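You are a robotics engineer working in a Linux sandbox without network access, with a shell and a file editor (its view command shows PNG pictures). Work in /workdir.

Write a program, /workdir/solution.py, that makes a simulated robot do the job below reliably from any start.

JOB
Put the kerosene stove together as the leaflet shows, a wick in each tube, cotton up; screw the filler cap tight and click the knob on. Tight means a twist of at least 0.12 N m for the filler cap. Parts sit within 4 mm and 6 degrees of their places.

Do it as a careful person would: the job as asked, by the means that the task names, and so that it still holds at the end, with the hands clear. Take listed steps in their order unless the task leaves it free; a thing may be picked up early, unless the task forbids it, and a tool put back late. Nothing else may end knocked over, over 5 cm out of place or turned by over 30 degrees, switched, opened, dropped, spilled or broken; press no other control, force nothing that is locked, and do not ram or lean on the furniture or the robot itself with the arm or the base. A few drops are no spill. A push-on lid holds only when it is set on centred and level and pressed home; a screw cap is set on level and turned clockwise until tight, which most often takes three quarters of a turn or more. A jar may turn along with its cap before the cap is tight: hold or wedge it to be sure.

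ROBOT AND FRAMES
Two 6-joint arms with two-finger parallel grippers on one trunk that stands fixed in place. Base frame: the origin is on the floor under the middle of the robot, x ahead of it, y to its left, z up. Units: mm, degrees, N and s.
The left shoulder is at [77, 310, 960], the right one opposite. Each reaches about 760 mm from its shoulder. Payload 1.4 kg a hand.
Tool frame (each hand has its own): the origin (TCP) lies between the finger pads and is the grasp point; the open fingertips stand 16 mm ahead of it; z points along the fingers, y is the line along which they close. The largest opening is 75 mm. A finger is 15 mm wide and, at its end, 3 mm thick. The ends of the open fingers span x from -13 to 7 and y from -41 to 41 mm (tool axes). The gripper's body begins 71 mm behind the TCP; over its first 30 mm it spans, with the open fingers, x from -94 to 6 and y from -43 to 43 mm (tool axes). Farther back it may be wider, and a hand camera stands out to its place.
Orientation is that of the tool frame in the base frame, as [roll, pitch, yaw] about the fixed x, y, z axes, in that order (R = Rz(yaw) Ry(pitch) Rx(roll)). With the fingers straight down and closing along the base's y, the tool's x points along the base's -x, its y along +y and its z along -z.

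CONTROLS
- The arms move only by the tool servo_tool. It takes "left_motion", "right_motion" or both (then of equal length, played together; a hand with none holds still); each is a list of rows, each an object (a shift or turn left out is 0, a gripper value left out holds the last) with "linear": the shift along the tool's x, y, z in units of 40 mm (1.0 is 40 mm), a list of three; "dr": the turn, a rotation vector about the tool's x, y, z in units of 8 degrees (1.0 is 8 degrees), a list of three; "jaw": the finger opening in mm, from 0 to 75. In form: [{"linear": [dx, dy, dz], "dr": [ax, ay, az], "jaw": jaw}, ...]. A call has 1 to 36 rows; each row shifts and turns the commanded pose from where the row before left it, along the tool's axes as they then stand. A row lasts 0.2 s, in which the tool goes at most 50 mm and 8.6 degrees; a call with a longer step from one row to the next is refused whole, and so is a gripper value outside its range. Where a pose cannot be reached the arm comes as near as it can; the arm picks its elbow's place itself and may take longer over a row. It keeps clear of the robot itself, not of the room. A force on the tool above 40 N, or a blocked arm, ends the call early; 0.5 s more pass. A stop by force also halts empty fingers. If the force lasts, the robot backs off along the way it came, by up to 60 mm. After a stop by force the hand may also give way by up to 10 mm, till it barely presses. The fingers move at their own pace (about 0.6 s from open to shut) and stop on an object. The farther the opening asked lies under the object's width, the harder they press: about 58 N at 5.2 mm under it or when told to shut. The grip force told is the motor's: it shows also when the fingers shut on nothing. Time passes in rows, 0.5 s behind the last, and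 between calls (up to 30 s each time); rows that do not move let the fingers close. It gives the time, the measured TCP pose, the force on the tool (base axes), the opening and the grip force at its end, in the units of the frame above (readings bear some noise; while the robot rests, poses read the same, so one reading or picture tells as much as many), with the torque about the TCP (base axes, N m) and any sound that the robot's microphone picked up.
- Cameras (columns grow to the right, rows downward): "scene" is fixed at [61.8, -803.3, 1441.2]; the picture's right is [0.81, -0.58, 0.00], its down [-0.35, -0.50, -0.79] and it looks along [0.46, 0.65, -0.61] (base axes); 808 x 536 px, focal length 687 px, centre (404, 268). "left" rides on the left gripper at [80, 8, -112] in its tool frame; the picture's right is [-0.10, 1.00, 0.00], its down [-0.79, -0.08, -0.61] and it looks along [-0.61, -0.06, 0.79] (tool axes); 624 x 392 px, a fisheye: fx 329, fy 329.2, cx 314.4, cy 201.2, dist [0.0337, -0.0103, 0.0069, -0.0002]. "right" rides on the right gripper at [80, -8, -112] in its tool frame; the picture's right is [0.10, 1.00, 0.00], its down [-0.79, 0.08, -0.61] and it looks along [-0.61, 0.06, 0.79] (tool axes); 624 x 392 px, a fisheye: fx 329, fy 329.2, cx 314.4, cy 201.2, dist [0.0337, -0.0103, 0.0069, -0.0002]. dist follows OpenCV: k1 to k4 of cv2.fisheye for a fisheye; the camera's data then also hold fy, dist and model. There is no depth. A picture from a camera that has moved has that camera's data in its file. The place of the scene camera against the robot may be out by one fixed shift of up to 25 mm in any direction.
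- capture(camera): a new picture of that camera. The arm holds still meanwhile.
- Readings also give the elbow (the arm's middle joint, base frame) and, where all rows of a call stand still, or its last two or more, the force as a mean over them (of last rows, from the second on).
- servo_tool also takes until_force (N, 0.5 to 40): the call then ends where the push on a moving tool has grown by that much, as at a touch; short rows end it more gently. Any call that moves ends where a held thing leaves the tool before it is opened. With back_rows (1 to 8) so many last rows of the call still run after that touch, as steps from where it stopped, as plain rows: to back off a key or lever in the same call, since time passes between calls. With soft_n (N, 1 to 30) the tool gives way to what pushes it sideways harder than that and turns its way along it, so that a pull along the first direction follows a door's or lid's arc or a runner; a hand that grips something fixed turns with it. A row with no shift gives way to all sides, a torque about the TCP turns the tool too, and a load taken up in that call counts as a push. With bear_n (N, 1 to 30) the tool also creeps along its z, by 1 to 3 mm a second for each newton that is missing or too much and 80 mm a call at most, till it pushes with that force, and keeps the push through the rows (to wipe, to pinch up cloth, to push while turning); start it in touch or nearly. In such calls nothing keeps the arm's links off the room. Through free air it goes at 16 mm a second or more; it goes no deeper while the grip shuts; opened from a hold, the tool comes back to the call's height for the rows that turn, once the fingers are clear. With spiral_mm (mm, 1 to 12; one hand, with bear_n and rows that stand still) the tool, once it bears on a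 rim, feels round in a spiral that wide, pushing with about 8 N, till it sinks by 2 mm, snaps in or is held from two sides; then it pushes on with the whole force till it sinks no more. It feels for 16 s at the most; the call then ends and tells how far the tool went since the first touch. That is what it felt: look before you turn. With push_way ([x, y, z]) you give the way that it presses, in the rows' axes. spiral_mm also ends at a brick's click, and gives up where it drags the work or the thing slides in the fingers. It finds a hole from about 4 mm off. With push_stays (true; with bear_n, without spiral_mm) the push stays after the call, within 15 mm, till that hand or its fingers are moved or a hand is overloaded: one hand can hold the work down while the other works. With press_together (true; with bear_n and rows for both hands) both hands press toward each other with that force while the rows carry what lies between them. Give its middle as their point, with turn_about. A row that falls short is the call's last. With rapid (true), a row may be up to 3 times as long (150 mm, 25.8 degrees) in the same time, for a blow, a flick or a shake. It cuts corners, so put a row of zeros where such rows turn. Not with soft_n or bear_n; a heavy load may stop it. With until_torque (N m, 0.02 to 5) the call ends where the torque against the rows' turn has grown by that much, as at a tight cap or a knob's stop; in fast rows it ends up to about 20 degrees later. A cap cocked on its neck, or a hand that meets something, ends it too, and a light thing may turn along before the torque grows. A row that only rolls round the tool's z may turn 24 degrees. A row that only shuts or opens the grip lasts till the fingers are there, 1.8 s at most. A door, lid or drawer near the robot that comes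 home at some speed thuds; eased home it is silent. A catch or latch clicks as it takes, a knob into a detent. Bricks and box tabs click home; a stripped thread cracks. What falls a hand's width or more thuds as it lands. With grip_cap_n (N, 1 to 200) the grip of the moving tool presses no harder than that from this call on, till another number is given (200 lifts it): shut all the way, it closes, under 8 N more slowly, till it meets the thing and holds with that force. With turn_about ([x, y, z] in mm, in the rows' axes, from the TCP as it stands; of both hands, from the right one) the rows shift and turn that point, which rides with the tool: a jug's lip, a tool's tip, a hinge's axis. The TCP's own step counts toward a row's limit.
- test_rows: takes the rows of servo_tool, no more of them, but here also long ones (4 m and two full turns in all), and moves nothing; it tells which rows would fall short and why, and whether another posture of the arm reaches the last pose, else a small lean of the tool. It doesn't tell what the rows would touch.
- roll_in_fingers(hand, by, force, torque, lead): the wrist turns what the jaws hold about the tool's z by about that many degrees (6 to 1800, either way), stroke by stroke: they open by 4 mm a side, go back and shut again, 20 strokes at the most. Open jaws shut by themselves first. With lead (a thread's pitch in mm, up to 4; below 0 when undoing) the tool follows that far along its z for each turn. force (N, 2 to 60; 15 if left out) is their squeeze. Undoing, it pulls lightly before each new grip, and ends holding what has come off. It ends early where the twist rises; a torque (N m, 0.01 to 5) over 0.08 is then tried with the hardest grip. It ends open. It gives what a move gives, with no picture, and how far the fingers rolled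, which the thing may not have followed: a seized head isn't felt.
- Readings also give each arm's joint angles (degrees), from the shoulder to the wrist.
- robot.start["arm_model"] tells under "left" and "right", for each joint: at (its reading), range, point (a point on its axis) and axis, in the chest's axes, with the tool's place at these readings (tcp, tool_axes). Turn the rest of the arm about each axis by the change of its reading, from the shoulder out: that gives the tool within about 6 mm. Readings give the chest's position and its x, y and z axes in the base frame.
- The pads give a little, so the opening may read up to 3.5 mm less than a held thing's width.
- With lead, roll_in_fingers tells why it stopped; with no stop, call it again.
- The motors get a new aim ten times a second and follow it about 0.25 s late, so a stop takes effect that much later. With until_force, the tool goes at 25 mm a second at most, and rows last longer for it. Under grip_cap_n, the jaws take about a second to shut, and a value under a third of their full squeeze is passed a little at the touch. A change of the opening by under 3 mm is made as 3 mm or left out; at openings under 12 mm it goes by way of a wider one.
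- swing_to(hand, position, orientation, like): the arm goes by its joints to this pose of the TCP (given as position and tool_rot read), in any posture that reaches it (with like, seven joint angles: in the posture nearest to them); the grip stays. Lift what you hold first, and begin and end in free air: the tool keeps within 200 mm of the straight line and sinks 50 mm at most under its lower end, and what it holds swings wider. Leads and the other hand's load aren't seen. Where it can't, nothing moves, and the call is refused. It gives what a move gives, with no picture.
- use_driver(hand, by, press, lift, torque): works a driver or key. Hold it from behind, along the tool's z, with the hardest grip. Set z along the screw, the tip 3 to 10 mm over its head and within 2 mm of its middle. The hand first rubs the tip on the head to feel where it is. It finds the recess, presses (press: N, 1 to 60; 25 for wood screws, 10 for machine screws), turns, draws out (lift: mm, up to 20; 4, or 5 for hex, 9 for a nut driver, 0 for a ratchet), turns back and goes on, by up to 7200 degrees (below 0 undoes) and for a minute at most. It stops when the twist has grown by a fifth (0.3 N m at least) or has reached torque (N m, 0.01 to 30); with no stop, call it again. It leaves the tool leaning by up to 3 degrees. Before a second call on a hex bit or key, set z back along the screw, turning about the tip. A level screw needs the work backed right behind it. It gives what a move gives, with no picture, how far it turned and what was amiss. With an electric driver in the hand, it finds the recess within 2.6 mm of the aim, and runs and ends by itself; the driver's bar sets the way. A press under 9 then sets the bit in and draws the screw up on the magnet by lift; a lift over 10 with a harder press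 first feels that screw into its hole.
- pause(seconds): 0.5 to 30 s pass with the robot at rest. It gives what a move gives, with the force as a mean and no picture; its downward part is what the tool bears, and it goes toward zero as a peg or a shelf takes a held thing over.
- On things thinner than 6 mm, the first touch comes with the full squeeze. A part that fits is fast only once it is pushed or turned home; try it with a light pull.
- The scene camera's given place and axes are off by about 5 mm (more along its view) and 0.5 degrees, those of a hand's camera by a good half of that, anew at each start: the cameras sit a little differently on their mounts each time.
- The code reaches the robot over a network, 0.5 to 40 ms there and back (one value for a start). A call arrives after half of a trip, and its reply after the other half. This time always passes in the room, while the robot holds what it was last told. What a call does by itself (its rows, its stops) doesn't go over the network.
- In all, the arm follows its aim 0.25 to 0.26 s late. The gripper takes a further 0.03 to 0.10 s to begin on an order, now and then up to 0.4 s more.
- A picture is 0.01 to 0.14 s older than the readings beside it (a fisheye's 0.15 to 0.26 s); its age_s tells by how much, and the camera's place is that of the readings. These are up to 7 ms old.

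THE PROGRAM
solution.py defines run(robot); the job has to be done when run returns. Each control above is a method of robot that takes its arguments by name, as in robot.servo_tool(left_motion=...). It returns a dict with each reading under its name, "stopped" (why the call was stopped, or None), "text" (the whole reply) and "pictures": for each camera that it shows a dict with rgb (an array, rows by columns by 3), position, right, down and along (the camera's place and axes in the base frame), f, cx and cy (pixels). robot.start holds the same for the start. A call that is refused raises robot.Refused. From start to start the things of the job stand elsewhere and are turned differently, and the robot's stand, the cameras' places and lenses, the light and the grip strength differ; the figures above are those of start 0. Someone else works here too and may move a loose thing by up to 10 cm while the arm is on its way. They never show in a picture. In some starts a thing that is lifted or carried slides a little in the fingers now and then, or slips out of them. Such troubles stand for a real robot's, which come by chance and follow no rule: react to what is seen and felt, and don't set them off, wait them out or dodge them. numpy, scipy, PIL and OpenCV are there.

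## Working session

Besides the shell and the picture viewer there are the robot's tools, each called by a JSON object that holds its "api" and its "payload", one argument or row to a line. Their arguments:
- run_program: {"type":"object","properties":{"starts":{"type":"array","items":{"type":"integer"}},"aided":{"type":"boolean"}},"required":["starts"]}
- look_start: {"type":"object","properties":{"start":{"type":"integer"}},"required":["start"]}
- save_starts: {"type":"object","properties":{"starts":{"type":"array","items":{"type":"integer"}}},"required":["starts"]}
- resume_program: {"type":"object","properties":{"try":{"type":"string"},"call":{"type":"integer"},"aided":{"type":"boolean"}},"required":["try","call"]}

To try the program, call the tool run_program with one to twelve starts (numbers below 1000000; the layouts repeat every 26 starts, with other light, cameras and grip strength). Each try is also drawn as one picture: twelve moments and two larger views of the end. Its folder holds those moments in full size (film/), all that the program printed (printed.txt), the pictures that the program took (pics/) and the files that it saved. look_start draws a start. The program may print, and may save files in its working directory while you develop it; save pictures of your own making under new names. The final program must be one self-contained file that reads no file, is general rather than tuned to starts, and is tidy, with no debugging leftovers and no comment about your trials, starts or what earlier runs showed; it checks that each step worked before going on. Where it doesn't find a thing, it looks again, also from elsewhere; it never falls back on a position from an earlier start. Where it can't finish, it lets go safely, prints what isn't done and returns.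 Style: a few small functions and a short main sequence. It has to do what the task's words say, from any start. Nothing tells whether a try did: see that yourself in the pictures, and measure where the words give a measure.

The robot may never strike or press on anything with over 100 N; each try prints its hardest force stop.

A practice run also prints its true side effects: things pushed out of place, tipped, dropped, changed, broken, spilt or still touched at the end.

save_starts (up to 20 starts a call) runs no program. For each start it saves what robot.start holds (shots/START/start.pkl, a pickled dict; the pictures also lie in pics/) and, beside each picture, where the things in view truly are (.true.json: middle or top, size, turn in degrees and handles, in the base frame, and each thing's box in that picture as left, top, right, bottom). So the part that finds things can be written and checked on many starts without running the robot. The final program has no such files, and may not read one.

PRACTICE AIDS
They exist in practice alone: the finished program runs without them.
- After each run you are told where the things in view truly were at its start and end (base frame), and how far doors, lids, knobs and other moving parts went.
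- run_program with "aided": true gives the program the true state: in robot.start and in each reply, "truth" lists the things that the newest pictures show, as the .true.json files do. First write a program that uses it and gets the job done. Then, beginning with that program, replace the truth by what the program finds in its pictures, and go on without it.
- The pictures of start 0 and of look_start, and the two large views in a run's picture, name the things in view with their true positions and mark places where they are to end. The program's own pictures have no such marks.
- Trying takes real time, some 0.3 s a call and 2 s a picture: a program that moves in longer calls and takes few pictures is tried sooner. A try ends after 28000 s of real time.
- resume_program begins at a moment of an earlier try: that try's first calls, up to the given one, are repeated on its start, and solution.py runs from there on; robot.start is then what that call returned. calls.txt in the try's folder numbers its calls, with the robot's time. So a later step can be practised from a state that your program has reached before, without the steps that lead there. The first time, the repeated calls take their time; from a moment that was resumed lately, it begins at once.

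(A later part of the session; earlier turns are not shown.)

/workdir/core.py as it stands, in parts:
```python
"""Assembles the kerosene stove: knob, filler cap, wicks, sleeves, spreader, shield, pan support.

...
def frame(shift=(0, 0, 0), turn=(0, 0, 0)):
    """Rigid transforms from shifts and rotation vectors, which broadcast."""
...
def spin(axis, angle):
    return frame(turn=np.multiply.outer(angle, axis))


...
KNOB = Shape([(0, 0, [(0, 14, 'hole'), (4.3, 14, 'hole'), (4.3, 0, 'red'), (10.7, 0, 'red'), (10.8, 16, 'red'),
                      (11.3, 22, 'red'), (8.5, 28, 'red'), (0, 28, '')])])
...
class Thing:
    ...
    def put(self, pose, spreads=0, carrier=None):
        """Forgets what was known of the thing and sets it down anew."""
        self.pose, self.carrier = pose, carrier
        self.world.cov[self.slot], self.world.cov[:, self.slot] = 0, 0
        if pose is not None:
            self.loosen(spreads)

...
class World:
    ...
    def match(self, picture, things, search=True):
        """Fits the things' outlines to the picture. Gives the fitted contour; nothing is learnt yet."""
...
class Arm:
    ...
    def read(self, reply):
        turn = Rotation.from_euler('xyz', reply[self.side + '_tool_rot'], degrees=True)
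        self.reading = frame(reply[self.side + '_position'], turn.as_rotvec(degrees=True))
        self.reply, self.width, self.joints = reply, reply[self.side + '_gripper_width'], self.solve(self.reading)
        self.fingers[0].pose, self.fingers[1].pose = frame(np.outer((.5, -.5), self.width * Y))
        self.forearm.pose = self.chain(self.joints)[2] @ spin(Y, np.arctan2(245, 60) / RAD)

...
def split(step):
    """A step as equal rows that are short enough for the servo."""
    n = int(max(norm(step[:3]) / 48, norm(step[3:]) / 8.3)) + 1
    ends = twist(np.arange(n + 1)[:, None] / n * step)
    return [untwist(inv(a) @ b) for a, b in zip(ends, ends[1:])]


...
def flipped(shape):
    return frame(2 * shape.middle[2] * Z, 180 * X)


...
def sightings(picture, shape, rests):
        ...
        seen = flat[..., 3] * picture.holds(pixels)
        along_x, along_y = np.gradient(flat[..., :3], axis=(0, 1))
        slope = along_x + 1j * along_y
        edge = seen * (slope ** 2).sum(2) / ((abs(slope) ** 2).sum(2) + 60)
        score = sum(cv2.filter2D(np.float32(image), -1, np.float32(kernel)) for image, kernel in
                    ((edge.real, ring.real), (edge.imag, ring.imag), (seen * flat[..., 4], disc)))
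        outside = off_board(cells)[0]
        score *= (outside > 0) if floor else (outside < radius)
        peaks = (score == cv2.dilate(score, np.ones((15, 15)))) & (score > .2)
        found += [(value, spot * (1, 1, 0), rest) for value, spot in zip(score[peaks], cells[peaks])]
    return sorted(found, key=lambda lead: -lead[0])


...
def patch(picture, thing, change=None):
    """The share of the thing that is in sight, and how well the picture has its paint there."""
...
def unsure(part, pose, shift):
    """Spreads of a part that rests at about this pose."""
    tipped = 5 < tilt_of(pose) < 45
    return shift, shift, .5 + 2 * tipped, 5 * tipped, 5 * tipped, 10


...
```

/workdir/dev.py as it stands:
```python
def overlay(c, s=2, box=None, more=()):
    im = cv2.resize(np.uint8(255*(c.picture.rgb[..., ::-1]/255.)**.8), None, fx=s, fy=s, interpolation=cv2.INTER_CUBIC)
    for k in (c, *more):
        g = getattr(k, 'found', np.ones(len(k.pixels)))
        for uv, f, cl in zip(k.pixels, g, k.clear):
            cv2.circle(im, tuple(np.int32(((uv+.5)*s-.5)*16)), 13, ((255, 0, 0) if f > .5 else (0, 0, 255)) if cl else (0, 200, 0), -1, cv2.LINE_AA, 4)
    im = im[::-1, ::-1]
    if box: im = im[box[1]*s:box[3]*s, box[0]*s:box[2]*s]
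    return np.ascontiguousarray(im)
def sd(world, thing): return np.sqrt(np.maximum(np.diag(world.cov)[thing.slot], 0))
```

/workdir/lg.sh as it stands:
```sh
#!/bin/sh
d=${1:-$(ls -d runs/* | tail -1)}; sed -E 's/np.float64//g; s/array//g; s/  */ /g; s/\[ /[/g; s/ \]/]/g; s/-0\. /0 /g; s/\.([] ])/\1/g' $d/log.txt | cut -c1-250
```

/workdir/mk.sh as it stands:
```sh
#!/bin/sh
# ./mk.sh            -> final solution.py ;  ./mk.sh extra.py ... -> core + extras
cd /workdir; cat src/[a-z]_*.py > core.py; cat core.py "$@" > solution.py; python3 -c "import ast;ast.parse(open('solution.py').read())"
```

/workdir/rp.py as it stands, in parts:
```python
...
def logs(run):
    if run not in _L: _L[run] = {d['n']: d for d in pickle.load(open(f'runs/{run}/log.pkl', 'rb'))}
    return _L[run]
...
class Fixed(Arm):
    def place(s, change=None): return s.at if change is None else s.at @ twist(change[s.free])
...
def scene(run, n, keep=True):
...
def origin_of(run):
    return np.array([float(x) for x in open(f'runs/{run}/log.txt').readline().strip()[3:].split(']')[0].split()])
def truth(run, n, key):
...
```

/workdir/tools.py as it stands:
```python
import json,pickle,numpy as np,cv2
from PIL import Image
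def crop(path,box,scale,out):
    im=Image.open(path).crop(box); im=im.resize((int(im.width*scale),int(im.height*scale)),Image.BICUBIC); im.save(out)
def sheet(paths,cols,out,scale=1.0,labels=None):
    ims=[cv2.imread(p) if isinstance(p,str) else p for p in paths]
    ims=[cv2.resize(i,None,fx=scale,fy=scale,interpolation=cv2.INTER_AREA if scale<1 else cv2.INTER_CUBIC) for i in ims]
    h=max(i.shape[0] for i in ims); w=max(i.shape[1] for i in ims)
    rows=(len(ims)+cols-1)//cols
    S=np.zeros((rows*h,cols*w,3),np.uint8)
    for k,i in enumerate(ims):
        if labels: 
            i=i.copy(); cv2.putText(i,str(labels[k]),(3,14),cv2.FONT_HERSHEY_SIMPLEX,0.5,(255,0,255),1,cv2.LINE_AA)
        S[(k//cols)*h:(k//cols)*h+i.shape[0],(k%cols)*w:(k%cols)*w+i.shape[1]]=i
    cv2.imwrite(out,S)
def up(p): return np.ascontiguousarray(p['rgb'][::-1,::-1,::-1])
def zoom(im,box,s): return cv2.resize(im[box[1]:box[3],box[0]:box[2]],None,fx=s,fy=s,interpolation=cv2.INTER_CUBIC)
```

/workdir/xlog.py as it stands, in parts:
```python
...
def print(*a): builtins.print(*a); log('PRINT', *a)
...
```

```bash
cd /workdir && cat > ed.py <<'E'
import glob
def path(f): return f if '.' in f else glob.glob(f'/workdir/src/{f}*')[0]
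def sub(f, *pairs):
    f = path(f); s = open(f).read()
    for a, b in zip(pairs[::2], pairs[1::2]):
        assert a in s, (f, a)
        s = s.replace(a, b)
    open(f, 'w').write(s)
def between(f, a, b, new):
    f = path(f); s = open(f).read(); i = s.index(a); j = s.index(b, i) if b else len(s)
    open(f, 'w').write(s[:i] + new + s[j:])
E
python3 - <<'E'
from ed import *
sub('f_find', "peaks = (score == cv2.dilate(score, np.ones((15, 15)))) & (score > .2)", "peaks = (score == cv2.dilate(score, np.ones((max(15, len(u) // 3 | 1),) * 2))) & (score > .2)")
E
./mk.sh; OMP_NUM_THREADS=1 python3 t36.py runs/026_* runs/025_*
```

```text
27 l rank 0 err 45 0.61/10 0.61/10 0.12/757 | 27 r rank 0 err 4 0.59/5 0.59/5 0.11/262 | 
29 l rank 0 err 51 0.63/18 0.63/18 0.19/397 | 29 r rank 0 err 34 0.60/5 0.59/5 0.31/227 | 
33 l rank 0 err 46 0.64/17 0.64/17 0.24/358 | 33 r rank 0 err 41 0.57/13 0.57/13 0.24/173 | 
34 l rank 0 err 36 0.60/9 0.60/9 0.16/437 | 34 r rank 1 err 44 0.61/9 0.61/9 0.08/326 | 
35 r rank 1 err 26 0.69/5 0.69/5 0.10/281 | 35 l rank 2 err 59 0.64/19 0.64/19 0.24/263 | 
38 l rank 0 err 16 0.58/7 0.58/7 0.15/358 | 38 r rank 1 err 38 0.59/8 0.59/8 0.16/209 | 
39 l rank 0 err 12 0.64/4 0.64/3 0.22/402 | 39 r rank 0 err 40 0.69/5 0.70/5 0.18/261 | 
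41 l rank 1 err 91 0.60/28 0.61/28 0.25/198 | 41 r rank 2 err 9 0.64/1 0.64/1 0.10/243 | 
42 l rank 0 err 14 0.69/4 0.70/4 0.24/478 | 42 r rank 0 err 82 0.66/24 0.66/24 0.08/286 | 
48 l rank 3 err 31 0.77/4 0.77/4 0.26/440 | 48 r rank 1 err 22 0.75/8 0.75/8 0.75/19 | 
50 l rank 0 err 64 0.66/25 0.66/25 0.28/220 | 50 r rank 0 err 16 0.70/8 0.70/8 0.08/315 | 
51 r rank 3 err 28 0.64/4 0.64/4 0.08/333 | 51 l rank 0 err 41 0.68/5 0.68/5 0.13/408 | 
t0 l rank 1 err 20 0.70/4 0.70/4 0.70/19 | t0 r rank 2 err 10 0.70/4 0.70/4 0.70/9 | 
t5 l rank 0 err 6 0.66/8 0.66/8 0.14/617 | t5 r rank 1 err 11 0.70/4 0.70/4 0.12/337 | 
```

```bash
cd /workdir && cat > t37.py <<'E'
import re,glob,sys,numpy as np
from collections import defaultdict
T=defaultdict(list);F=defaultdict(list)
for f in sorted(sum([glob.glob(f'runs/{r}_*/log.txt') for r in sys.argv[1:]],[])):
    for l in open(f):
        m=re.match(r'\s+p(\d+) identify (.*?) ([\d.]+) \[(.*?)\] true\[(.*?)\] t(\d+)/(\d+)',l)
        if m:
            e=np.array(m[5].split(),float); at=np.array(m[4].split(),float); name=m[2].split()[0]
            if np.linalg.norm(e)<15: T[name+('' if abs(int(m[6])-int(m[7]))<20 else ' WRONGTILT')+(' lying' if name=='inner' and m[6]=='90' else '')].append(float(m[3]))
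            else: F[name].append((float(m[3]),int(at[0]),int(at[1]),m[7],f[9:16]+'p'+m[1]))
for k,v in T.items(): print(k,len(v),np.percentile(v,[0,10,25,50,75,100]).round(2))
for k,v in F.items(): print('FALSE',k,len(v),[x for x in sorted(v)[::-1] if x[1]>-245 and abs(x[2])<580][:6])
E
python3 t37.py 025 026
```

```text
pan 38 [0.47 0.68 0.79 0.92 1.   1.07]
filler 61 [0.51 0.87 0.95 1.   1.05 1.12]
knob 37 [0.79 0.97 1.01 1.04 1.07 1.1 ]
outer 41 [0.65 0.7  0.73 0.78 0.81 1.04]
flame 50 [0.55 0.79 0.88 0.95 1.01 1.1 ]
heat 47 [0.58 0.72 0.82 0.89 0.97 1.08]
inner 35 [0.47 0.63 0.7  0.84 0.88 1.06]
knob WRONGTILT 2 [0.84 0.84 0.85 0.86 0.87 0.88]
inner lying 7 [0.89 0.9  0.91 0.93 0.96 1.03]
FALSE inner 28 [(0.87, -91, -261, '90', 'start41p7'), (0.79, -162, -238, '90', 'start34p6'), (0.78, -61, -515, '90', 'start50p6'), (0.78, -145, -237, '90', 'start48p6'), (0.77, -133, -272, '90', 'start39p7'), (0.76, -151, -267, '90', 'start34p7')]
FALSE filler 10 [(0.69, -118, 172, '0', 'start5/p7'), (0.68, -141, -361, '0', 'start33p9'), (0.65, -141, -361, '0', 'start33p8'), (0.64, -230, 74, '30', 'start38p49'), (0.63, -168, 13, '0', 'start42p8'), (0.62, -164, 14, '0', 'start42p7')]
FALSE flame 6 []
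FALSE outer 1 [(0.55, -203, -243, '0', 'start5/p6')]
FALSE wick 54 [(0.61, -146, -381, '0', 'start29p214'), (0.57, 105, 378, '90', 'start29p196'), (0.57, -161, -364, '90', 'start29p167'), (0.52, -242, 195, '0', 'start29p170'), (0.52, -244, 207, '0', 'start29p217'), (0.48, -160, 108, '0', 'start29p245')]
FALSE knob 1 [(0.97, -85, -429, '90', 'start39p9')]
FALSE pan 1 [(0.47, -81, -482, '5', 'start41p7')]
FALSE heat 1 [(0.45, 54, -166, '0', 'start48p7')]
```

```bash
cd /workdir && ./lg.sh runs/026_start39 | grep "identify knob"; ./lg.sh runs/026_start39 | grep -A62 "> plan.*knob" | cut -c1-150 | head -90
```

```text
 p8 identify knob 1.04 [-90.9 -418.5 11.3] true[2.9 -0.5 -0.3] t90/90
 p9 identify knob 0.97 [-85.5 -429.8 -0.7] true[-2.5 10.8 11.7] t90/90
 p13 identify knob 1.03 [-92.4 -417.7 11.3] true[4.4 -1.3 -0.3] t90/90
 p78 identify knob 1.01 [-60.1 -472 -0.7] true[-0.9 3 -0.3] t87/90
 p79 identify knob 1.07 [-59.7 -471.2 -0.7] true[-1.3 2.2 -0.3] t87/90
> plan c145 knob
< plan 1.7s right pick(yaw -29 lean 50) place(yaw 130 lean -40) pad [0 0 17] w 21.5+16 final True [-109.3 -56.7 68]
> pick c145 knob right
 p42 c147 r knob 0.79 0.79 d [0 -0.8 -0.2 -0.8 -0.1 -0] at [-92.5 -418.4 11.1] true[4.5 -0.6 -0.1] t90/90
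 p43 c150 r knob 0.74 0.73 d [0.1 -0.3 -0.5 -0.9 -0.2 -0] at [-92.2 -418.6 11.1] true[4.2 -0.4 -0.1] t90/90
 p44 c153 r knob 0.82 0.81 d [0.1 -0.2 -0.4 0 0 -0] at [-91.7 -419 11.2] true[3.7 0 -0.2] t90/90
 p45 c156 r knob 0.77 0.78 d [0.1 -0.2 -0.1 0 -0.2 0] at [-90.4 -418.9 52.6] true[2.4 -0.1 -0.6] t90/90
< pick 22.4s width 21.4 force 50.8
> insert c156 knob right
 p46 c159 r knob 0.52 0.54 d [0 0 0 0 0 -0] at [-112.1 -53.2 112.9] true[-0.2 0.5 -2.9] t179/1
 p47 c162 r knob 0.55 0.55 d [0 0 0 0 0 -0] at [-110.2 -54.3 99.2] true[-0.4 0.7 -3.2] t179/0
 p48 c167 r knob 0.54 0.57 d [0 0 0 0 0 -0] at [-110.2 -56.8 98.7] true[-0.6 1.1 -2.7] t179/0
 p49 c169 r knob 0.46 0.50 d [0 0 0 0 0 -0] at [-107.4 -56.6 96.4] true[-0.5 0.9 -2.4] t177/2
 p50 c174 r knob 0.54 0.55 d [0 0 0 0 -0.1 -0] at [-109.9 -55.9 98.7] true[0 0.3 -2.7] t179/0
 p51 c176 r knob 0.46 0.51 d [0 0 0 0 0 -0] at [-108.2 -55.3 96.3] true[0.1 0.5 -2.3] t177/2
 p52 c182 r knob 0.54 0.54 d [0 0 0 0 -0.1 -0] at [-110.5 -56.1 98.6] true[-0.6 0.4 -2.6] t179/0
 p53 c184 r knob 0.46 0.50 d [0 0 0 0 0 -0] at [-109.9 -56.1 96.3] true[-0.3 0.4 -2.3] t177/3
 p54 c188 r knob 0.55 0.56 d [0 0 0 0 0 -0] at [-110.5 -55.5 98.2] true[-0.6 0.8 -3.2] t179/0
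 p55 c190 r knob 0.47 0.51 d [0 0 0 0 0 -0] at [-108.4 -56.3 96.2] true[0.3 0.6 -2.2] t177/2
 p56 c194 r knob 0.54 0.56 d [0 0 0 0 0 -0] at [-110.4 -56.3 97.5] true[0.3 0.7 -2.5] t179/0
 p57 c196 r knob 0.43 0.48 d [0 0 0 0 0 -0] at [-110.9 -56 96.1] true[-0.3 0.4 -2.1] t177/2
PRINT the knob does not go in; trying again
> retreat c197
> set_down c198 knob right
 p58 c201 r knob 0.77 0.78 d [0 0 0 0 0 0] at [-92.4 -416.8 53.2] true[2.4 -0.2 -1.2] t91/90
 p59 c203 r knob 0.72 0.73 d [0 0 0 0 0 -0] at [-91.4 -417.5 17.8] true[2.4 -0.5 -0.8] t91/90
> plan c210 knob
< plan 1.5s right pick(yaw -30 lean 40) place(yaw 140 lean -50) pad [0 0 21] w 21.5+16 final True [-110.2 -56.1 68]
> pick c210 knob right
 p60 c212 r knob 0.78 0.78 d [-0.2 0.3 0.7 0.6 0.1 -0] at [-92.2 -418.4 11] true[3.2 -0.6 -0] t90/90
 p61 c217 r knob 0.75 0.75 d [0 -0.3 0 -0.4 -0.1 0] at [-92.3 -418.6 11] true[3.3 -0.4 -0] t90/90
 p62 c220 r knob 0.69 0.68 d [0.1 -0.2 -0.7 -0.9 -0.2 0] at [-91.4 -418.8 11.1] true[2.4 -0.2 -0.1] t90/90
 p63 c223 r knob 0.69 0.69 d [-0.4 -0.1 0 -0.3 0.6 0] at [-89.9 -418.1 52.2] true[1.9 0.1 -0.2] t90/90
< pick 23.2s width 20.5 force 50.9
> insert c223 knob right
 p64 c226 r knob 0.66 0.67 d [0 0 0.1 0 0 0] at [-109.5 -56 114.2] true[-0.9 1.4 -2.2] t180/0
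 p65 c230 r knob 0.63 0.66 d [0 0 0 0.1 0.1 0] at [-109.3 -56 98.6] true[-0.1 1.2 -2.6] t180/0
 p66 c232 r knob 0.62 0.62 d [0 0 0 0 0 0] at [-106.7 -56.3 95.9] true[-0.7 0.5 -1.9] t177/3
 p67 c235 r knob 0.65 0.68 d [0 0 0 0 0 0] at [-109.1 -56.9 99.6] true[-0.3 1 -2.6] t180/0
 p68 c237 r knob 0.62 0.63 d [0 0 0 0 0 0] at [-106.4 -56.5 96] true[-0.9 0.5 -2] t177/3
 p69 c240 r knob 0.63 0.66 d [0 0 0 0.1 0 0] at [-109.7 -56 98.7] true[-0.6 1 -2.7] t180/0
 p70 c242 r knob 0.62 0.63 d [0 0 0 0 0 0] at [-106.6 -57.8 96.2] true[-0.7 0.8 -2.2] t177/3
 p71 c245 r knob 0.65 0.65 d [0 0 0 0 0 0] at [-109.4 -56.8 97] true[-0.8 0.8 -3] t180/0
 p72 c247 r knob 0.61 0.61 d [0 0 0 0 0 0] at [-106.6 -56.9 96] true[-0.6 0.8 -2] t178/3
 p73 c250 r knob 0.61 0.63 d [0 0 0 0 0 0] at [-109.6 -56.5 98.2] true[-0.6 1.3 -3.2] t180/0
 p74 c252 r knob 0.61 0.58 d [0 0 0 0 0 0] at [-105.9 -55.2 96.2] true[-0.4 1 -2.2] t177/3
PRINT the knob does not go in; trying again
> retreat c253
> set_down c254 knob right
 p75 c257 r knob 0.68 0.67 d [0 0 0 -0.1 0 0] at [-93.5 -416.5 50.5] true[1.5 -0.5 0.5] t90/90
 p76 c261 r knob 0.50 0.54 d [0 0 0 0 0 0] at [-92.5 -418.2 16.8] true[2.5 -0.8 0.2] t90/90
> plan c268 knob
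< plan 6.8s right pick(yaw -31 lean 50) place(yaw 140 lean -40) pad [1.9 0 23.3] w 21.5+16 final True [-109.2 -56.7 68]
> pick c268 knob right
 p77 c270 r knob 0.01 0.39 d [4.9 -24 -21.5 2.8 0.5 0] at [-85.9 -451.5 11.7] true[24.9 -17.5 -12.7] t87/90
PRINT the knob is not where it was; trying again
> retreat c270
> find c275
 p78 identify knob 1.01 [-60.1 -472 -0.7] true[-0.9 3 -0.3] t87/90
 p79 identify knob 1.07 [-59.7 -471.2 -0.7] true[-1.3 2.2 -0.3] t87/90
< find 9.3s ok
> plan c279 knob
< plan 25.5s right pick(yaw -59 lean 20) place(yaw 56 lean 20) pad [2.8 0 13] w 21.5+16 final False [-162.9 14.7 11.3]
> pick c279 knob right
 p80 c281 r knob 0.76 0.76 d [-0.1 -0.3 0.6 3.1 0 0] at [-60.9 -471.2 -0.8] true[-0.1 2.2 -0.2] t87/90
 p81 c285 r knob 0.61 0.61 d [-0.1 0.1 -0.1 0.6 0 0] at [-60.9 -471.3 -0.9] true[-0.1 2.3 -0.1] t87/90
 p82 c288 r knob 0.53 0.53 d [0 0.4 -0.5 0.3 0 0] at [-60.4 -471.5 -0.9] true[-0.6 2.5 -0.1] t87/90
 p83 c291 r knob 0.63 0.69 d [-0.7 0.3 0.6 -0.1 1.2 -0.1] at [-60.8 -470.3 39.5] true[-0.2 2.3 -0.5] t87/89
< pick 33.7s width 21.2 force 51.0
> set_down c291 knob right
 p84 c294 r knob 0.71 0.77 d [-0.5 -0.1 0.1 -0.2 1.5 0] at [-169.5 0.2 52.8] true[-0.5 -1.2 0.2] t88/88
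 p85 c297 r knob 0.73 0.75 d [-0.1 -0.1 0.1 -0.1 0.6 0] at [-169.9 3.4 16.6] true[-1.1 -1.4 1.4] t89/89
> plan c300 knob
< plan 6.4s left pick(yaw -124 lean -30) place(yaw -80 lean 60) pad [-2.6 0 18.5] w 21.5+16 final True [-108.7 -56.2 68]
> pick c300 knob left
 p86 c304 l knob 0.79 0.79 d [0 -0.8 0.2 1.3 0 -0] at [-171.9 3.6 11.3] true[-0.1 -0.6 -0.3] t87/90
 p87 c306 l knob 0.79 0.78 d [0 0.1 -0.2 0.1 0 -0] at [-171.7 3.6 11.3] true[-0.3 -0.6 -0.3] t87/90
 p88 c308 l knob 0.79 0.79 d [0.1 0.2 -0.1 0 0 -0] at [-171.5 3.5 11.2] true[-0.5 -0.5 -0.2] t87/90
 p89 c311 l knob 0.74 0.75 d [0 0.4 0.2 0.9 -0.1 0] at [-172.2 5.3 48.5] true[0.2 -0.3 -0.5] t87/90
< pick 36.0s width 21.9 force 50.8
> insert c311 knob left
 p90 c314 r knob 0.71 0.71 d [-0.2 0 0 0 0.3 0] at [-110.3 -53.6 110.4] true[-2.6 -2.6 2.6] t3/1
 p91 c315 l knob 0.70 0.75 d [0 0.1 -0.1 0.3 -0.2 0] at [-114 -56.2 113] true[0.7 0.2 -0] t3/0
 p92 c319 r knob 0.65 0.67 d [0.1 0 0 0 -0.1 0] at [-108.4 -56.2 98.5] true[0.5 1.1 -0.5] t3/0
 p93 c320 l knob 0.72 0.76 d [0.1 0.1 -0.2 0.3 -0.3 0] at [-108.1 -55.7 97.7] true[-0.5 0.8 0.3] t3/0
 p94 c322 r knob 0.70 0.68 d [-0.1 0 0.1 0 0 0] at [-108.7 -55.9 99.3] true[0.7 0.9 -0.3] t3/0
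 p95 c323 l knob 0.74 0.76 d [0.1 0.1 -0.2 0.2 -0.3 0] at [-108.7 -55.6 98.7] true[0.3 0.8 0.3] t3/0
 p96 c325 r knob 0.64 0.63 d [-0.1 0 0 0 0 0] at [-108.6 -56.3 80.7] true[-0.4 0.5 0.3] t3/0
 p97 c326 l knob 0.72 0.77 d [0.1 0.1 -0.1 0.2 -0.2 0] at [-108.8 -56.5 80.7] true[-0.6 0.9 0.3] t3/0
< insert 40.2s eyes 2 at [0.4 -0.1 -1.3 0.2 -0.4 -0.1]
```

```bash
cd /workdir && python3 zo.py 026_start39 knob 13 42 43 44 45 46 60 63 80 86 88 89 2>&1 | tail -2
```

```text
                                                                                                                                                                                                                        ~~~~~~~~~~~~~~~~~~~~~~~~~~~~~~~~~~~~~~~~~~~~~~~~~~~~~~~~~^^^
IndexError: list index out of range
```

View /workdir/v/a.png

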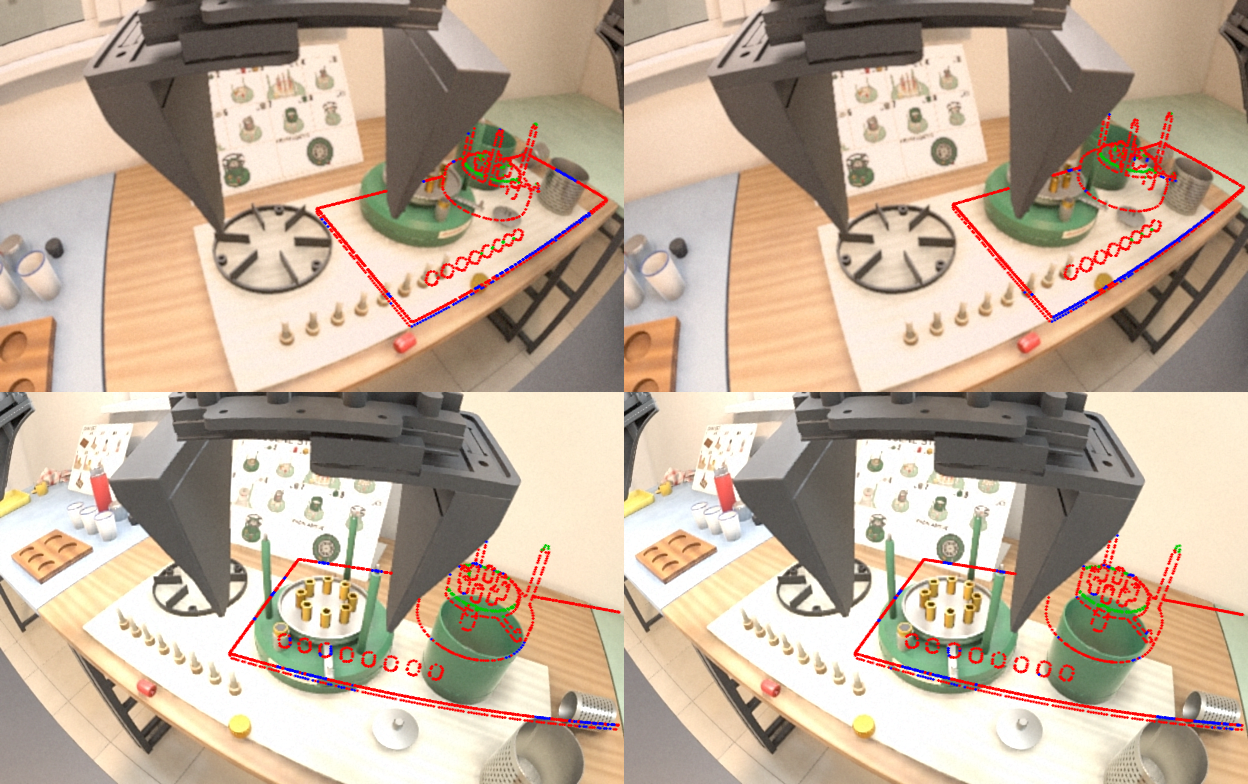

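```bash
cd /workdir && python3 zo.py 026_start39 knob 14 42 43 45 46 60 80 88 2>&1 | tail -1 | cut -c1-100; python3 -c "
import cv2; cv2.imwrite('v/a.png', cv2.resize(cv2.imread('v/a.png'),None,fx=.75,fy=.75))"
```

```text
(no output)
```

View /workdir/v/a.png

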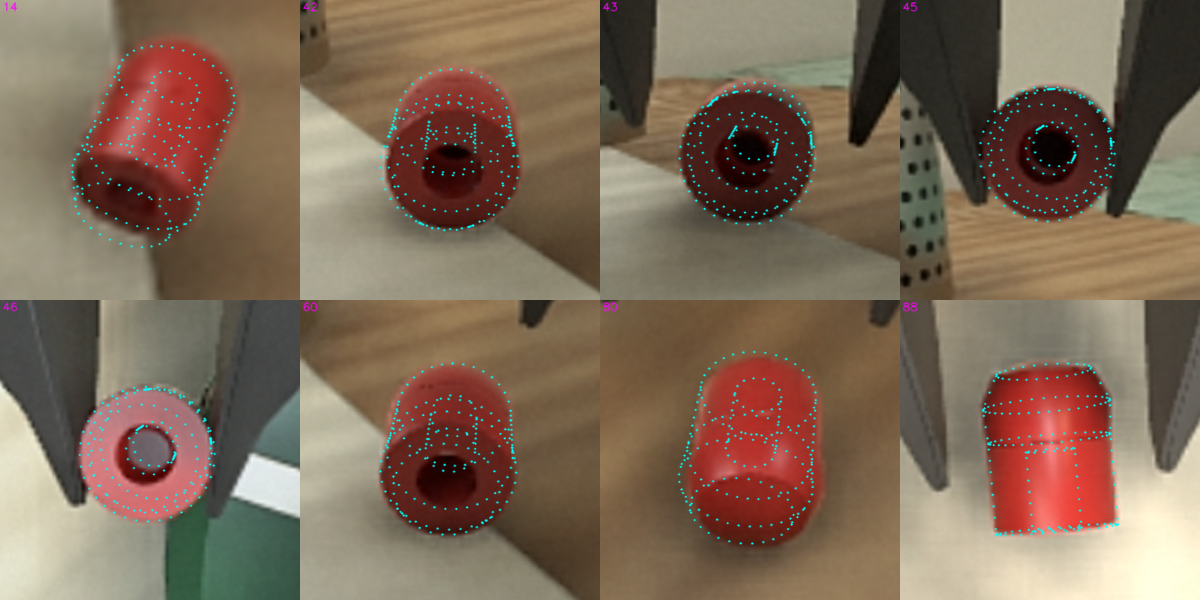

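```bash
cd /workdir && cat > t38.py <<'E'
from rp import *
import re
key=sys.argv[1]
for run in sys.argv[2:]:
    run=run.split('/')[-1]; L=logs(run); txt=open(f'runs/{run}/log.txt').read(); name={'knob':'knob','pan':'pan support'}[key]
    ns=[(int(m[1]),'i') for m in re.finditer(rf'p(\d+) identify {name}',txt)][:4]
    seg=txt.split(f'> insert')
    ns+=[(int(m[1]),'') for s in seg[:1+[i for i,s in enumerate(seg) if re.match(rf' c\d+ {name}',s)][0]-1] for m in re.finditer(rf'p(\d+) c\d+ . {name} ',s)][:4] if f'{name} right' in txt or f'{name} left' in txt else []
    if len(ns)<5: continue
    first=L[ns[[k for _,k in ns].index('')][0]]['things'][name]; print(run[-2:],end=': ')
    for n,kind in ns:
        p,w,P=scene(run,n); part=P[key]; T=part.place() if part.pose is not None and not kind else first; R=[]
        for tw in (frame(),flipped(KNOB) if key=='knob' else spin(Z,60)):
            part.put(T@tw,unsure(part,T,3)); c=w.match(p,[part]); R.append((c.quality,(c.found-.4).sum(),len(c.found),patch(p,part,c.change)[1]))
        (q0,e0,n0,p0),(q1,e1,n1,p1)=R
        print(f'{kind}[{q0-q1:+.2f} {(e0-e1)/(n0+n1)*2:+.2f}]',end=' ')
    print()
E
OMP_NUM_THREADS=1 python3 t38.py knob runs/026_* runs/025_* 2>&1 | tail -20;  OMP_NUM_THREADS=1 python3 t38.py pan runs/026_* runs/025_* 2>&1 | tail -20
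```

```text
27: i[+0.04 +0.00] i[+0.05 +0.02] i[+0.16 +0.12] [+0.12 +0.08] [+0.13 +0.13] [+0.13 +0.14] [+0.15 +0.19] 
29: i[-0.04 +0.02] i[+0.03 +0.16] i[+0.00 +0.11] [+0.10 +0.13] [+0.20 +0.20] [+0.21 +0.22] [+0.15 +0.14] 
33: i[+0.09 +0.05] i[+0.11 +0.03] i[+0.14 +0.08] [+0.24 +0.19] [+0.24 +0.21] [+0.20 +0.19] [+0.19 +0.18] 
39: i[+0.05 -0.01] i[-0.01 -0.07] i[+0.02 -0.02] i[+0.00 +0.05] [+0.12 +0.05] [+0.03 -0.09] [+0.08 -0.05] [+0.06 -0.08] 
41: i[-0.02 -0.00] i[+0.03 +0.06] i[+0.12 +0.06] [+0.14 +0.12] [+0.16 +0.15] [+0.18 +0.17] [+0.19 +0.17] 
42: i[+0.03 +0.14] i[+0.05 +0.08] [+0.17 +0.17] [+0.16 +0.17] [+0.16 +0.17] [+0.21 +0.22] 
48: i[+0.02 +0.03] i[+0.01 +0.05] i[+0.10 +0.07] [+0.19 +0.14] [+0.08 +0.02] [+0.15 +0.11] [+0.15 +0.11] 
51: i[-0.05 +0.01] i[+0.16 +0.11] [+0.23 +0.19] [+0.17 +0.12] [+0.30 +0.24] [+0.16 +0.09] 
t0: i[+0.05 +0.17] i[-0.07 -0.01] i[+0.10 +0.05] i[+0.15 +0.11] [+0.24 +0.18] [+0.23 +0.20] [+0.27 +0.22] [+0.22 +0.14] 
t5: i[-0.06 -0.04] i[+0.00 +0.08] [+0.28 +0.23] [+0.26 +0.22] [+0.21 +0.17] [+0.14 +0.11] 
27: i[+0.07 +0.07] i[+0.06 +0.06] i[+0.08 +0.08] [+0.06 +0.06] [+0.05 +0.05] [+0.05 +0.05] [+0.05 +0.05] 
33: i[+0.05 +0.05] i[+0.05 +0.05] i[+0.05 +0.03] i[+0.07 +0.07] [+0.04 +0.04] [+0.04 +0.04] [+0.03 +0.03] [+0.03 +0.04] 
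39: i[+0.09 +0.08] i[+0.08 +0.08] i[+0.04 +0.03] i[+0.07 +0.07] [+0.04 +0.04] [+0.03 +0.03] [+0.02 +0.03] [+0.04 +0.04] 
41: i[+0.06 +0.05] i[+0.07 +0.08] i[+0.07 +0.07] [+0.05 +0.05] [+0.03 +0.03] [+0.03 +0.03] [+0.03 +0.03] 
42: i[+0.09 +0.09] i[+0.09 +0.06] i[+0.08 +0.09] [+0.06 +0.06] [+0.03 +0.03] [+0.04 +0.04] [+0.04 +0.04] 
48: i[+0.06 +0.07] i[+0.05 +0.05] i[+0.08 +0.08] [+0.02 +0.02] [-0.01 -0.00] [+0.02 +0.02] [+0.01 +0.01] 
t0: i[+0.09 +0.09] i[+0.10 +0.10] i[+0.09 +0.09] [+0.04 +0.04] [+0.03 +0.03] [+0.07 +0.07] [+0.05 +0.05] 
t5: i[+0.07 +0.07] i[+0.07 +0.07] [+0.05 +0.05] [+0.01 +0.02] [+0.01 +0.02] [+0.03 +0.03] 
```

```bash
cd /workdir && ./lg.sh runs/026_start29 | grep -A34 "> plan.*wick 3" | cut -c1-150 | head -48; grep -c . runs/026_start29/log.txt; for r in runs/025_* runs/026_*; do ./lg.sh $r | awk -v r=${r##*start} '/^ p[0-9]+ c[0-9]+ [lr] / {for(i=1;i<=NF;i++) if($i=="d"){ if($(i-1)+0>$(i-2)+.1 && $(i-2) ~ /^0\./) print r, $0; break}}' | cut -c1-140; done | grep -v "^29" | head -40
```

```text
> plan c375 wick 3
< plan 0.5s right pick(yaw 80 lean 40) place(yaw 30 lean 40) pad [0 0 42] w 9.0+16 final True [15.4 37 75.5]
> pick c375 wick 3 right
 p118 c377 r wick 3 0.65 0.67 d [0.3 0.4 0.1 0 0 0] at [-160.4 145.3 25.9] true[0.4 -0.3 0.1] t0/0
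 p119 c381 r wick 3 0.65 0.66 d [-0.1 -0.1 0.1 0 0 -0] at [-160.3 145.2 26.1] true[0.3 -0.2 -0.1] t0/0
 p120 c383 r wick 3 0.65 0.69 d [0 0 -0.1 0 0 -0] at [-160.3 145.2 26] true[0.3 -0.2 0] t0/0
 p121 c387 r wick 3 0.47 0.51 d [0.3 0.7 0.1 0.6 -0.4 0] at [-159 144.3 64.5] true[0 -0.3 -0.5] t0/0
< pick 24.7s width 8.9 force 22.9
> insert c387 wick 3 right
 p122 c391 l wick 3 0.36 0.32 d [-0.7 0 0.1 0 0.4 -0] at [14.6 34.3 145.5] true[-0.1 -1.5 3.5] t1/1
 p123 c392 r wick 3 0.64 0.60 d [0.6 -0.2 0.5 -0.2 -0.8 -0] at [15.4 33.9 147.8] true[-1 -1 1.2] t1/0
 p124 c396 l wick 3 0.62 0.62 d [-0.5 0 0.1 0 0.4 -0] at [14 35.9 134.3] true[0.4 -0.5 0.7] t0/1
 p125 c397 r wick 3 0.58 0.50 d [0.3 -0.1 0.2 -0.1 -0.4 0] at [14.6 35.3 134.2] true[-1.4 0 0.8] t0/0
 p126 c399 l wick 3 0.60 0.63 d [-0.2 0 0.1 0 0 -0] at [13.8 36.8 133.5] true[-0.7 0 0.5] t0/0
 p127 c400 r wick 3 0.59 0.62 d [0.2 -0.1 0 -0.1 -0.2 0] at [13.6 37.1 133.5] true[-0.5 0.5 0.5] t0/0
 p128 c402 l wick 3 0.56 0.57 d [-0.1 0 0 0 0 0] at [14 37.1 109.4] true[0 -0.1 1.6] t0/0
 p129 c403 r wick 3 0.37 0.54 d [2.7 0.2 9.8 0.6 0.2 0] at [16.9 38.2 119.7] true[-3 -1.4 -8.7] t0/0
 p130 c409 l wick 3 0.53 0.66 d [-1.2 0 0.2 0 -0.1 0] at [13.5 37.8 132.1] true[0.3 -0.2 -8.1] t2/0
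 p131 c410 r wick 3 0.52 0.64 d [0 -0.1 0.1 -0.1 0.2 0] at [14.2 37.2 133.2] true[-0.5 0.2 -9.2] t2/0
 p132 c414 l wick 3 0.52 0.50 d [0.2 0 0 0 -0.7 0] at [13.3 38 133] true[-0.6 0 -9] t2/0
 p133 c415 r wick 3 0.54 0.69 d [-0.1 0 -0.2 0 0.6 -0] at [13.6 38 133.4] true[-0.9 -0.2 -9.4] t2/0
 p134 c417 l wick 3 0.37 0.36 d [0 0 0 0 0.1 -0] at [14 38.4 112.5] true[-0.3 -0.3 -8.5] t3/0
 p135 c418 r wick 3 0.37 0.63 d [-2.4 0 15.4 -0.2 5.3 -0.1] at [14.3 38.3 128] true[-0.8 -0.5 -24] t3/5
 p136 c424 l wick 3 0.30 0.44 d [0 0 0 0 0 -0] at [12.9 37.1 132.3] true[0.7 1.3 -24.3] t3/0
 p137 c425 r wick 3 0.58 0.54 d [0 0 -0.1 0 -2.3 0] at [12.3 37.5 132] true[1.2 0.6 -24] t3/2
 p138 c430 l wick 3 0.36 0.52 d [1.5 0 -1 0 -1 0] at [13.8 39.3 131.5] true[0.7 0.4 -23.5] t1/1
 p139 c431 r wick 3 0.60 0.61 d [0 0.1 1.6 0 -1.9 0] at [13.4 38.5 132.9] true[1 1 -24.9] t1/2
 p140 c433 l wick 3 0.12 0.22 d [0 0 0 0 0 0] at [14 38.7 124.6] true[0.6 1.1 -23.6] t1/1
 p141 c434 r wick 3 0.60 0.54 d [0 0 0.2 -0.1 1 -0] at [14.7 39.3 125.7] true[-0.2 0.4 -24.7] t1/0
 p142 c438 l wick 3 0.37 0.56 d [0.8 0 -4.2 0.1 -1.4 0] at [13.7 39.6 128.2] true[0.8 0.3 -20.2] t1/1
 p143 c439 r wick 3 0.46 0.60 d [-0.4 -0.1 0.3 -0.1 2 0] at [14.5 39.4 128.3] true[-0.1 0.3 -20.3] t1/1
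 p144 c441 l wick 3 0.14 0.17 d [0 0 0 0 0 0] at [13.7 39.4 119.8] true[0.8 0.7 -18.8] t1/1
 p145 c442 r wick 3 0.56 0.59 d [0 0 0.1 0 0.2 0] at [14.6 39.4 121.6] true[-0.1 0.5 -20.6] t1/1
 p146 c448 l wick 3 0.40 0.56 d [0.9 0 -3.9 0.1 -2 0] at [13.4 39.3 127.9] true[1.2 0.7 -15.9] t1/2
 p147 c449 r wick 3 0.52 0.69 d [7.6 0.3 9.9 0.2 -10.4 0.1] at [16 40.5 137.4] true[-1.6 -0.7 -25.4] t1/12
--
> plan c493 wick 3
< plan 0.6s right pick(yaw 80 lean 40) place(yaw 30 lean 40) pad [0 0 42] w 9.0+16 final True [15.3 37.7 75.5]
> pick c493 wick 3 right
 p158 c496 r wick 3 0.29 0.36 d [0 0 0 0 0 -0] at [-160.3 145.2 26] true[8.3 19.8 -12] t113/0
PRINT the wick 3 is not where it was; trying again
> retreat c496
> find c502
 p159 identify wick 3 0.61 [-292.5 219 13.9] true[132.5 2 12.1] t0/0
 p161 identify wick 3 0.73 [-268.3 62.1 13.9] true[116.3 102.9 0.1] t113/0
 p164 identify wick 3 0.72 [-272.7 -568 -7] true[308.7 553 108] t0/90
 p166 identify wick 3 0.72 [-292.7 -495.3 -7] true[328.7 480.3 108] t0/90
 p167 identify wick 3 0.57 [-161 -364 5] true[197 349 96] t0/90
343
0  p51 c184 r knob 0.53 0.64 d [0.2 0 -0.1 0.1 0 -0] at [-108.8 -57.6 99.3] true[0.6 -0.3 0.7] t1/0
0  p53 c187 r knob 0.51 0.68 d [-2.3 0.1 0.7 0.3 7.8 -0] at [-108.7 -56 83.8] true[0.2 -0.7 0.2] t1/8
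0  p58 c210 r knob 0.64 0.78 d [0.1 -0.3 -0.7 0.2 0 0] at [-108.6 -55.8 80.2] true[0 -1.2 -0.2] t0/1
0  p76 c251 r wick 2 0.48 0.62 d [1 0 0.4 -0.1 -1 -0] at [-158.7 108.7 64.9] true[-0.3 -0.7 1.1] t0/1
0  p100 c314 r wick 3 0.57 0.69 d [0 0 0.1 0 0.2 0] at [16.8 36.9 108.2] true[-0.7 -1.2 -0.2] t0/0
0  p132 c403 r wick 6 0.47 0.58 d [1 -0.1 0.4 -0.1 -0.9 -0] at [-160.2 256.3 59.8] true[0.2 0.7 2.2] t1/1
0  p134 c408 r wick 6 0.46 0.65 d [-0.9 0.2 2.8 0.2 2.3 0] at [-19 -38.8 150.6] true[0.2 -0.8 -0.6] t2/3
0  p139 c420 l wick 6 0.32 0.62 d [0.4 0 2 0.1 -0.9 0] at [-15.6 -37.7 111.7] true[-0.3 0.3 -2.7] t0/1
0  p259 c764 l heat shield 0.60 0.84 d [0.1 -1.6 -0.1 -0.9 0.3 0.1] at [4 0.4 268.2] true[0.5 -2.1 -1.2] t1/1
0  p264 c778 r heat shield 0.60 0.73 d [-1 0.3 -0.7 0.2 0.3 -0] at [3.1 1 173.2] true[0.1 -0.3 -1.2] t1/1
5  p115 c359 r wick 4 0.47 0.60 d [0.4 0.1 0.4 0.1 -0.5 -0] at [14.6 -38.4 154.4] true[0.3 0.2 1.6] t1/1
5  p163 c476 r wick 8 0.58 0.68 d [0 0.1 1.1 0.2 0.2 0] at [-35.8 -16.5 151.9] true[0.4 0.9 0.1] t3/1
5  p218 c605 l outer sleeve 0.44 0.59 d [-7.9 -1.5 1.5 -1 3.8 -0.1] at [7 6 147.5] true[-0.4 1.7 1.5] t4/1
5  p261 c721 r heat shield 0.55 0.71 d [-0.6 -1.3 -2.7 -0.3 -0.3 -0] at [2.7 -2.5 131.6] true[0.2 0.3 -0.6] t0/0
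27  p54 c186 r knob 0.59 0.73 d [0.1 0 0 0.1 0.7 0] at [-109.8 -55.4 113.7] true[-0.7 -0.7 1.3] t2/1
27  p56 c190 r knob 0.59 0.74 d [-2.3 -0.2 -0.1 0.3 8 0.1] at [-110.2 -56.4 99.2] true[-0.2 -0.8 0.8] t2/8
27  p59 c198 l knob 0.48 0.62 d [0.1 0 0.3 0.1 -0.2 -0] at [-109.8 -57.3 99.1] true[-0.4 -1.4 -1.1] t6/0
27  p111 c334 r wick 4 0.34 0.45 d [0 0 0 0 0 0] at [-161.1 180.8 57.2] true[0.1 1.2 4.8] t1/1
27  p135 c388 l wick 5 0.54 0.74 d [2.7 -1.7 0 -1.3 -1.8 0] at [-13.4 35.1 100.5] true[-1.4 1.4 0.5] t0/2
27  p149 c425 l wick 6 0.41 0.62 d [-0.7 1.4 -5 -0.2 -0.9 0] at [-16.2 -36.6 96.6] true[0.4 -1.5 4.4] t0/1
27  p177 c500 l wick 8 0.41 0.55 d [0 0 -0.2 0 -0.1 -0] at [-36 -16.2 110.3] true[0.1 -0.6 -0.3] t0/0
33  p54 c195 r knob 0.54 0.65 d [0 0.1 -0.1 0.1 1 -0] at [-138.3 -357.9 51.2] true[-3.7 1.9 -1.2] t87/89
33  p56 c200 r knob 0.49 0.65 d [-3 0.1 1.3 -0.3 8.2 -0] at [-109.8 -59.8 113.4] true[-0.9 0.6 0.6] t5/8
33  p58 c211 r knob 0.44 0.65 d [-0.3 0 -3 0 2 0] at [-133.6 -357.1 16.5] true[-4.4 1.1 -0.5] t93/88
33  p62 c234 r knob 0.46 0.65 d [-3.9 0.2 0 0.1 10.7 -0] at [-131.8 -357.8 50.9] true[-3.2 1.8 0.1] t87/79
33  p85 c334 r wick 1 0.52 0.68 d [5.9 0.2 0.1 0 0 -0] at [-158.6 74.1 25.9] true[-1.4 -5.1 0.1] t0/0
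33  p120 c427 r wick 3 0.32 0.57 d [3.3 0.3 13.3 0.9 0 0] at [19.5 38.6 125.2] true[-3.4 -2.1 -13.2] t1/1
33  p128 c447 r wick 3 0.25 0.37 d [0 0 0 0 0 -0] at [17 37 101.1] true[-0.9 0.5 -0.1] t0/0
33  p179 c598 r wick 7 0.32 0.43 d [0 0 0 0 0 0] at [-37.8 12.9 108.6] true[0.8 0.8 -0.6] t2/0
33  p197 c643 r wick 8 0.27 0.38 d [0 0 0 0 0 -0] at [-37.5 -16.4 109.3] true[0.4 -1.1 -0.3] t0/0
33  p200 c648 l wick 8 0.59 0.71 d [-0.2 0 -0.2 0.1 0 0] at [-37.5 -16.6 101.5] true[0.1 -0.8 -0.5] t0/0
39  p77 c270 r knob 0.01 0.39 d [4.9 -24 -21.5 2.8 0.5 0] at [-85.9 -451.5 11.7] true[24.9 -17.5 -12.7] t87/90
39  p116 c380 r wick 1 0.35 0.47 d [0 0 0 0 0 0] at [37.5 15.3 109.9] true[0.5 -0.1 -0.9] t0/0
39  p205 c596 r wick 7 0.34 0.55 d [10.1 0 2.9 0 -10 -0] at [-32.6 10.4 111.3] true[-3.5 5.2 -3.3] t1/10
39  p206 c597 l wick 7 0.49 0.68 d [-4.5 -0.3 -2.6 -0.4 2.5 -0] at [-34.5 12.8 107.9] true[-2.3 2.9 0.1] t1/8
39  p222 c634 l wick 8 0.64 0.78 d [-0.2 -0.1 0.3 0.2 -0.2 -0] at [-36.7 -16.4 101.9] true[0.1 -0.5 -0.9] t0/0
41  p54 c202 r knob 0.57 0.68 d [-0.1 0 0 0.1 0.2 0] at [-109.2 -56.6 99.7] true[-0.6 0.3 1.3] t1/0
41  p55 c205 r knob 0.56 0.71 d [0 0 0 0.1 0.1 0] at [-109.7 -56 99.2] true[-0.3 0.5 0.8] t0/0
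41  p56 c207 r knob 0.53 0.70 d [-3.8 0 0 0.2 10.4 -0.1] at [-109 -56.8 79.5] true[-1.2 1.5 1.5] t1/11
41  p70 c251 r wick 1 0.33 0.48 d [0 0 0 0 0 -0] at [37.7 14.4 109.7] true[-0.8 -0.5 0.3] t0/0
```

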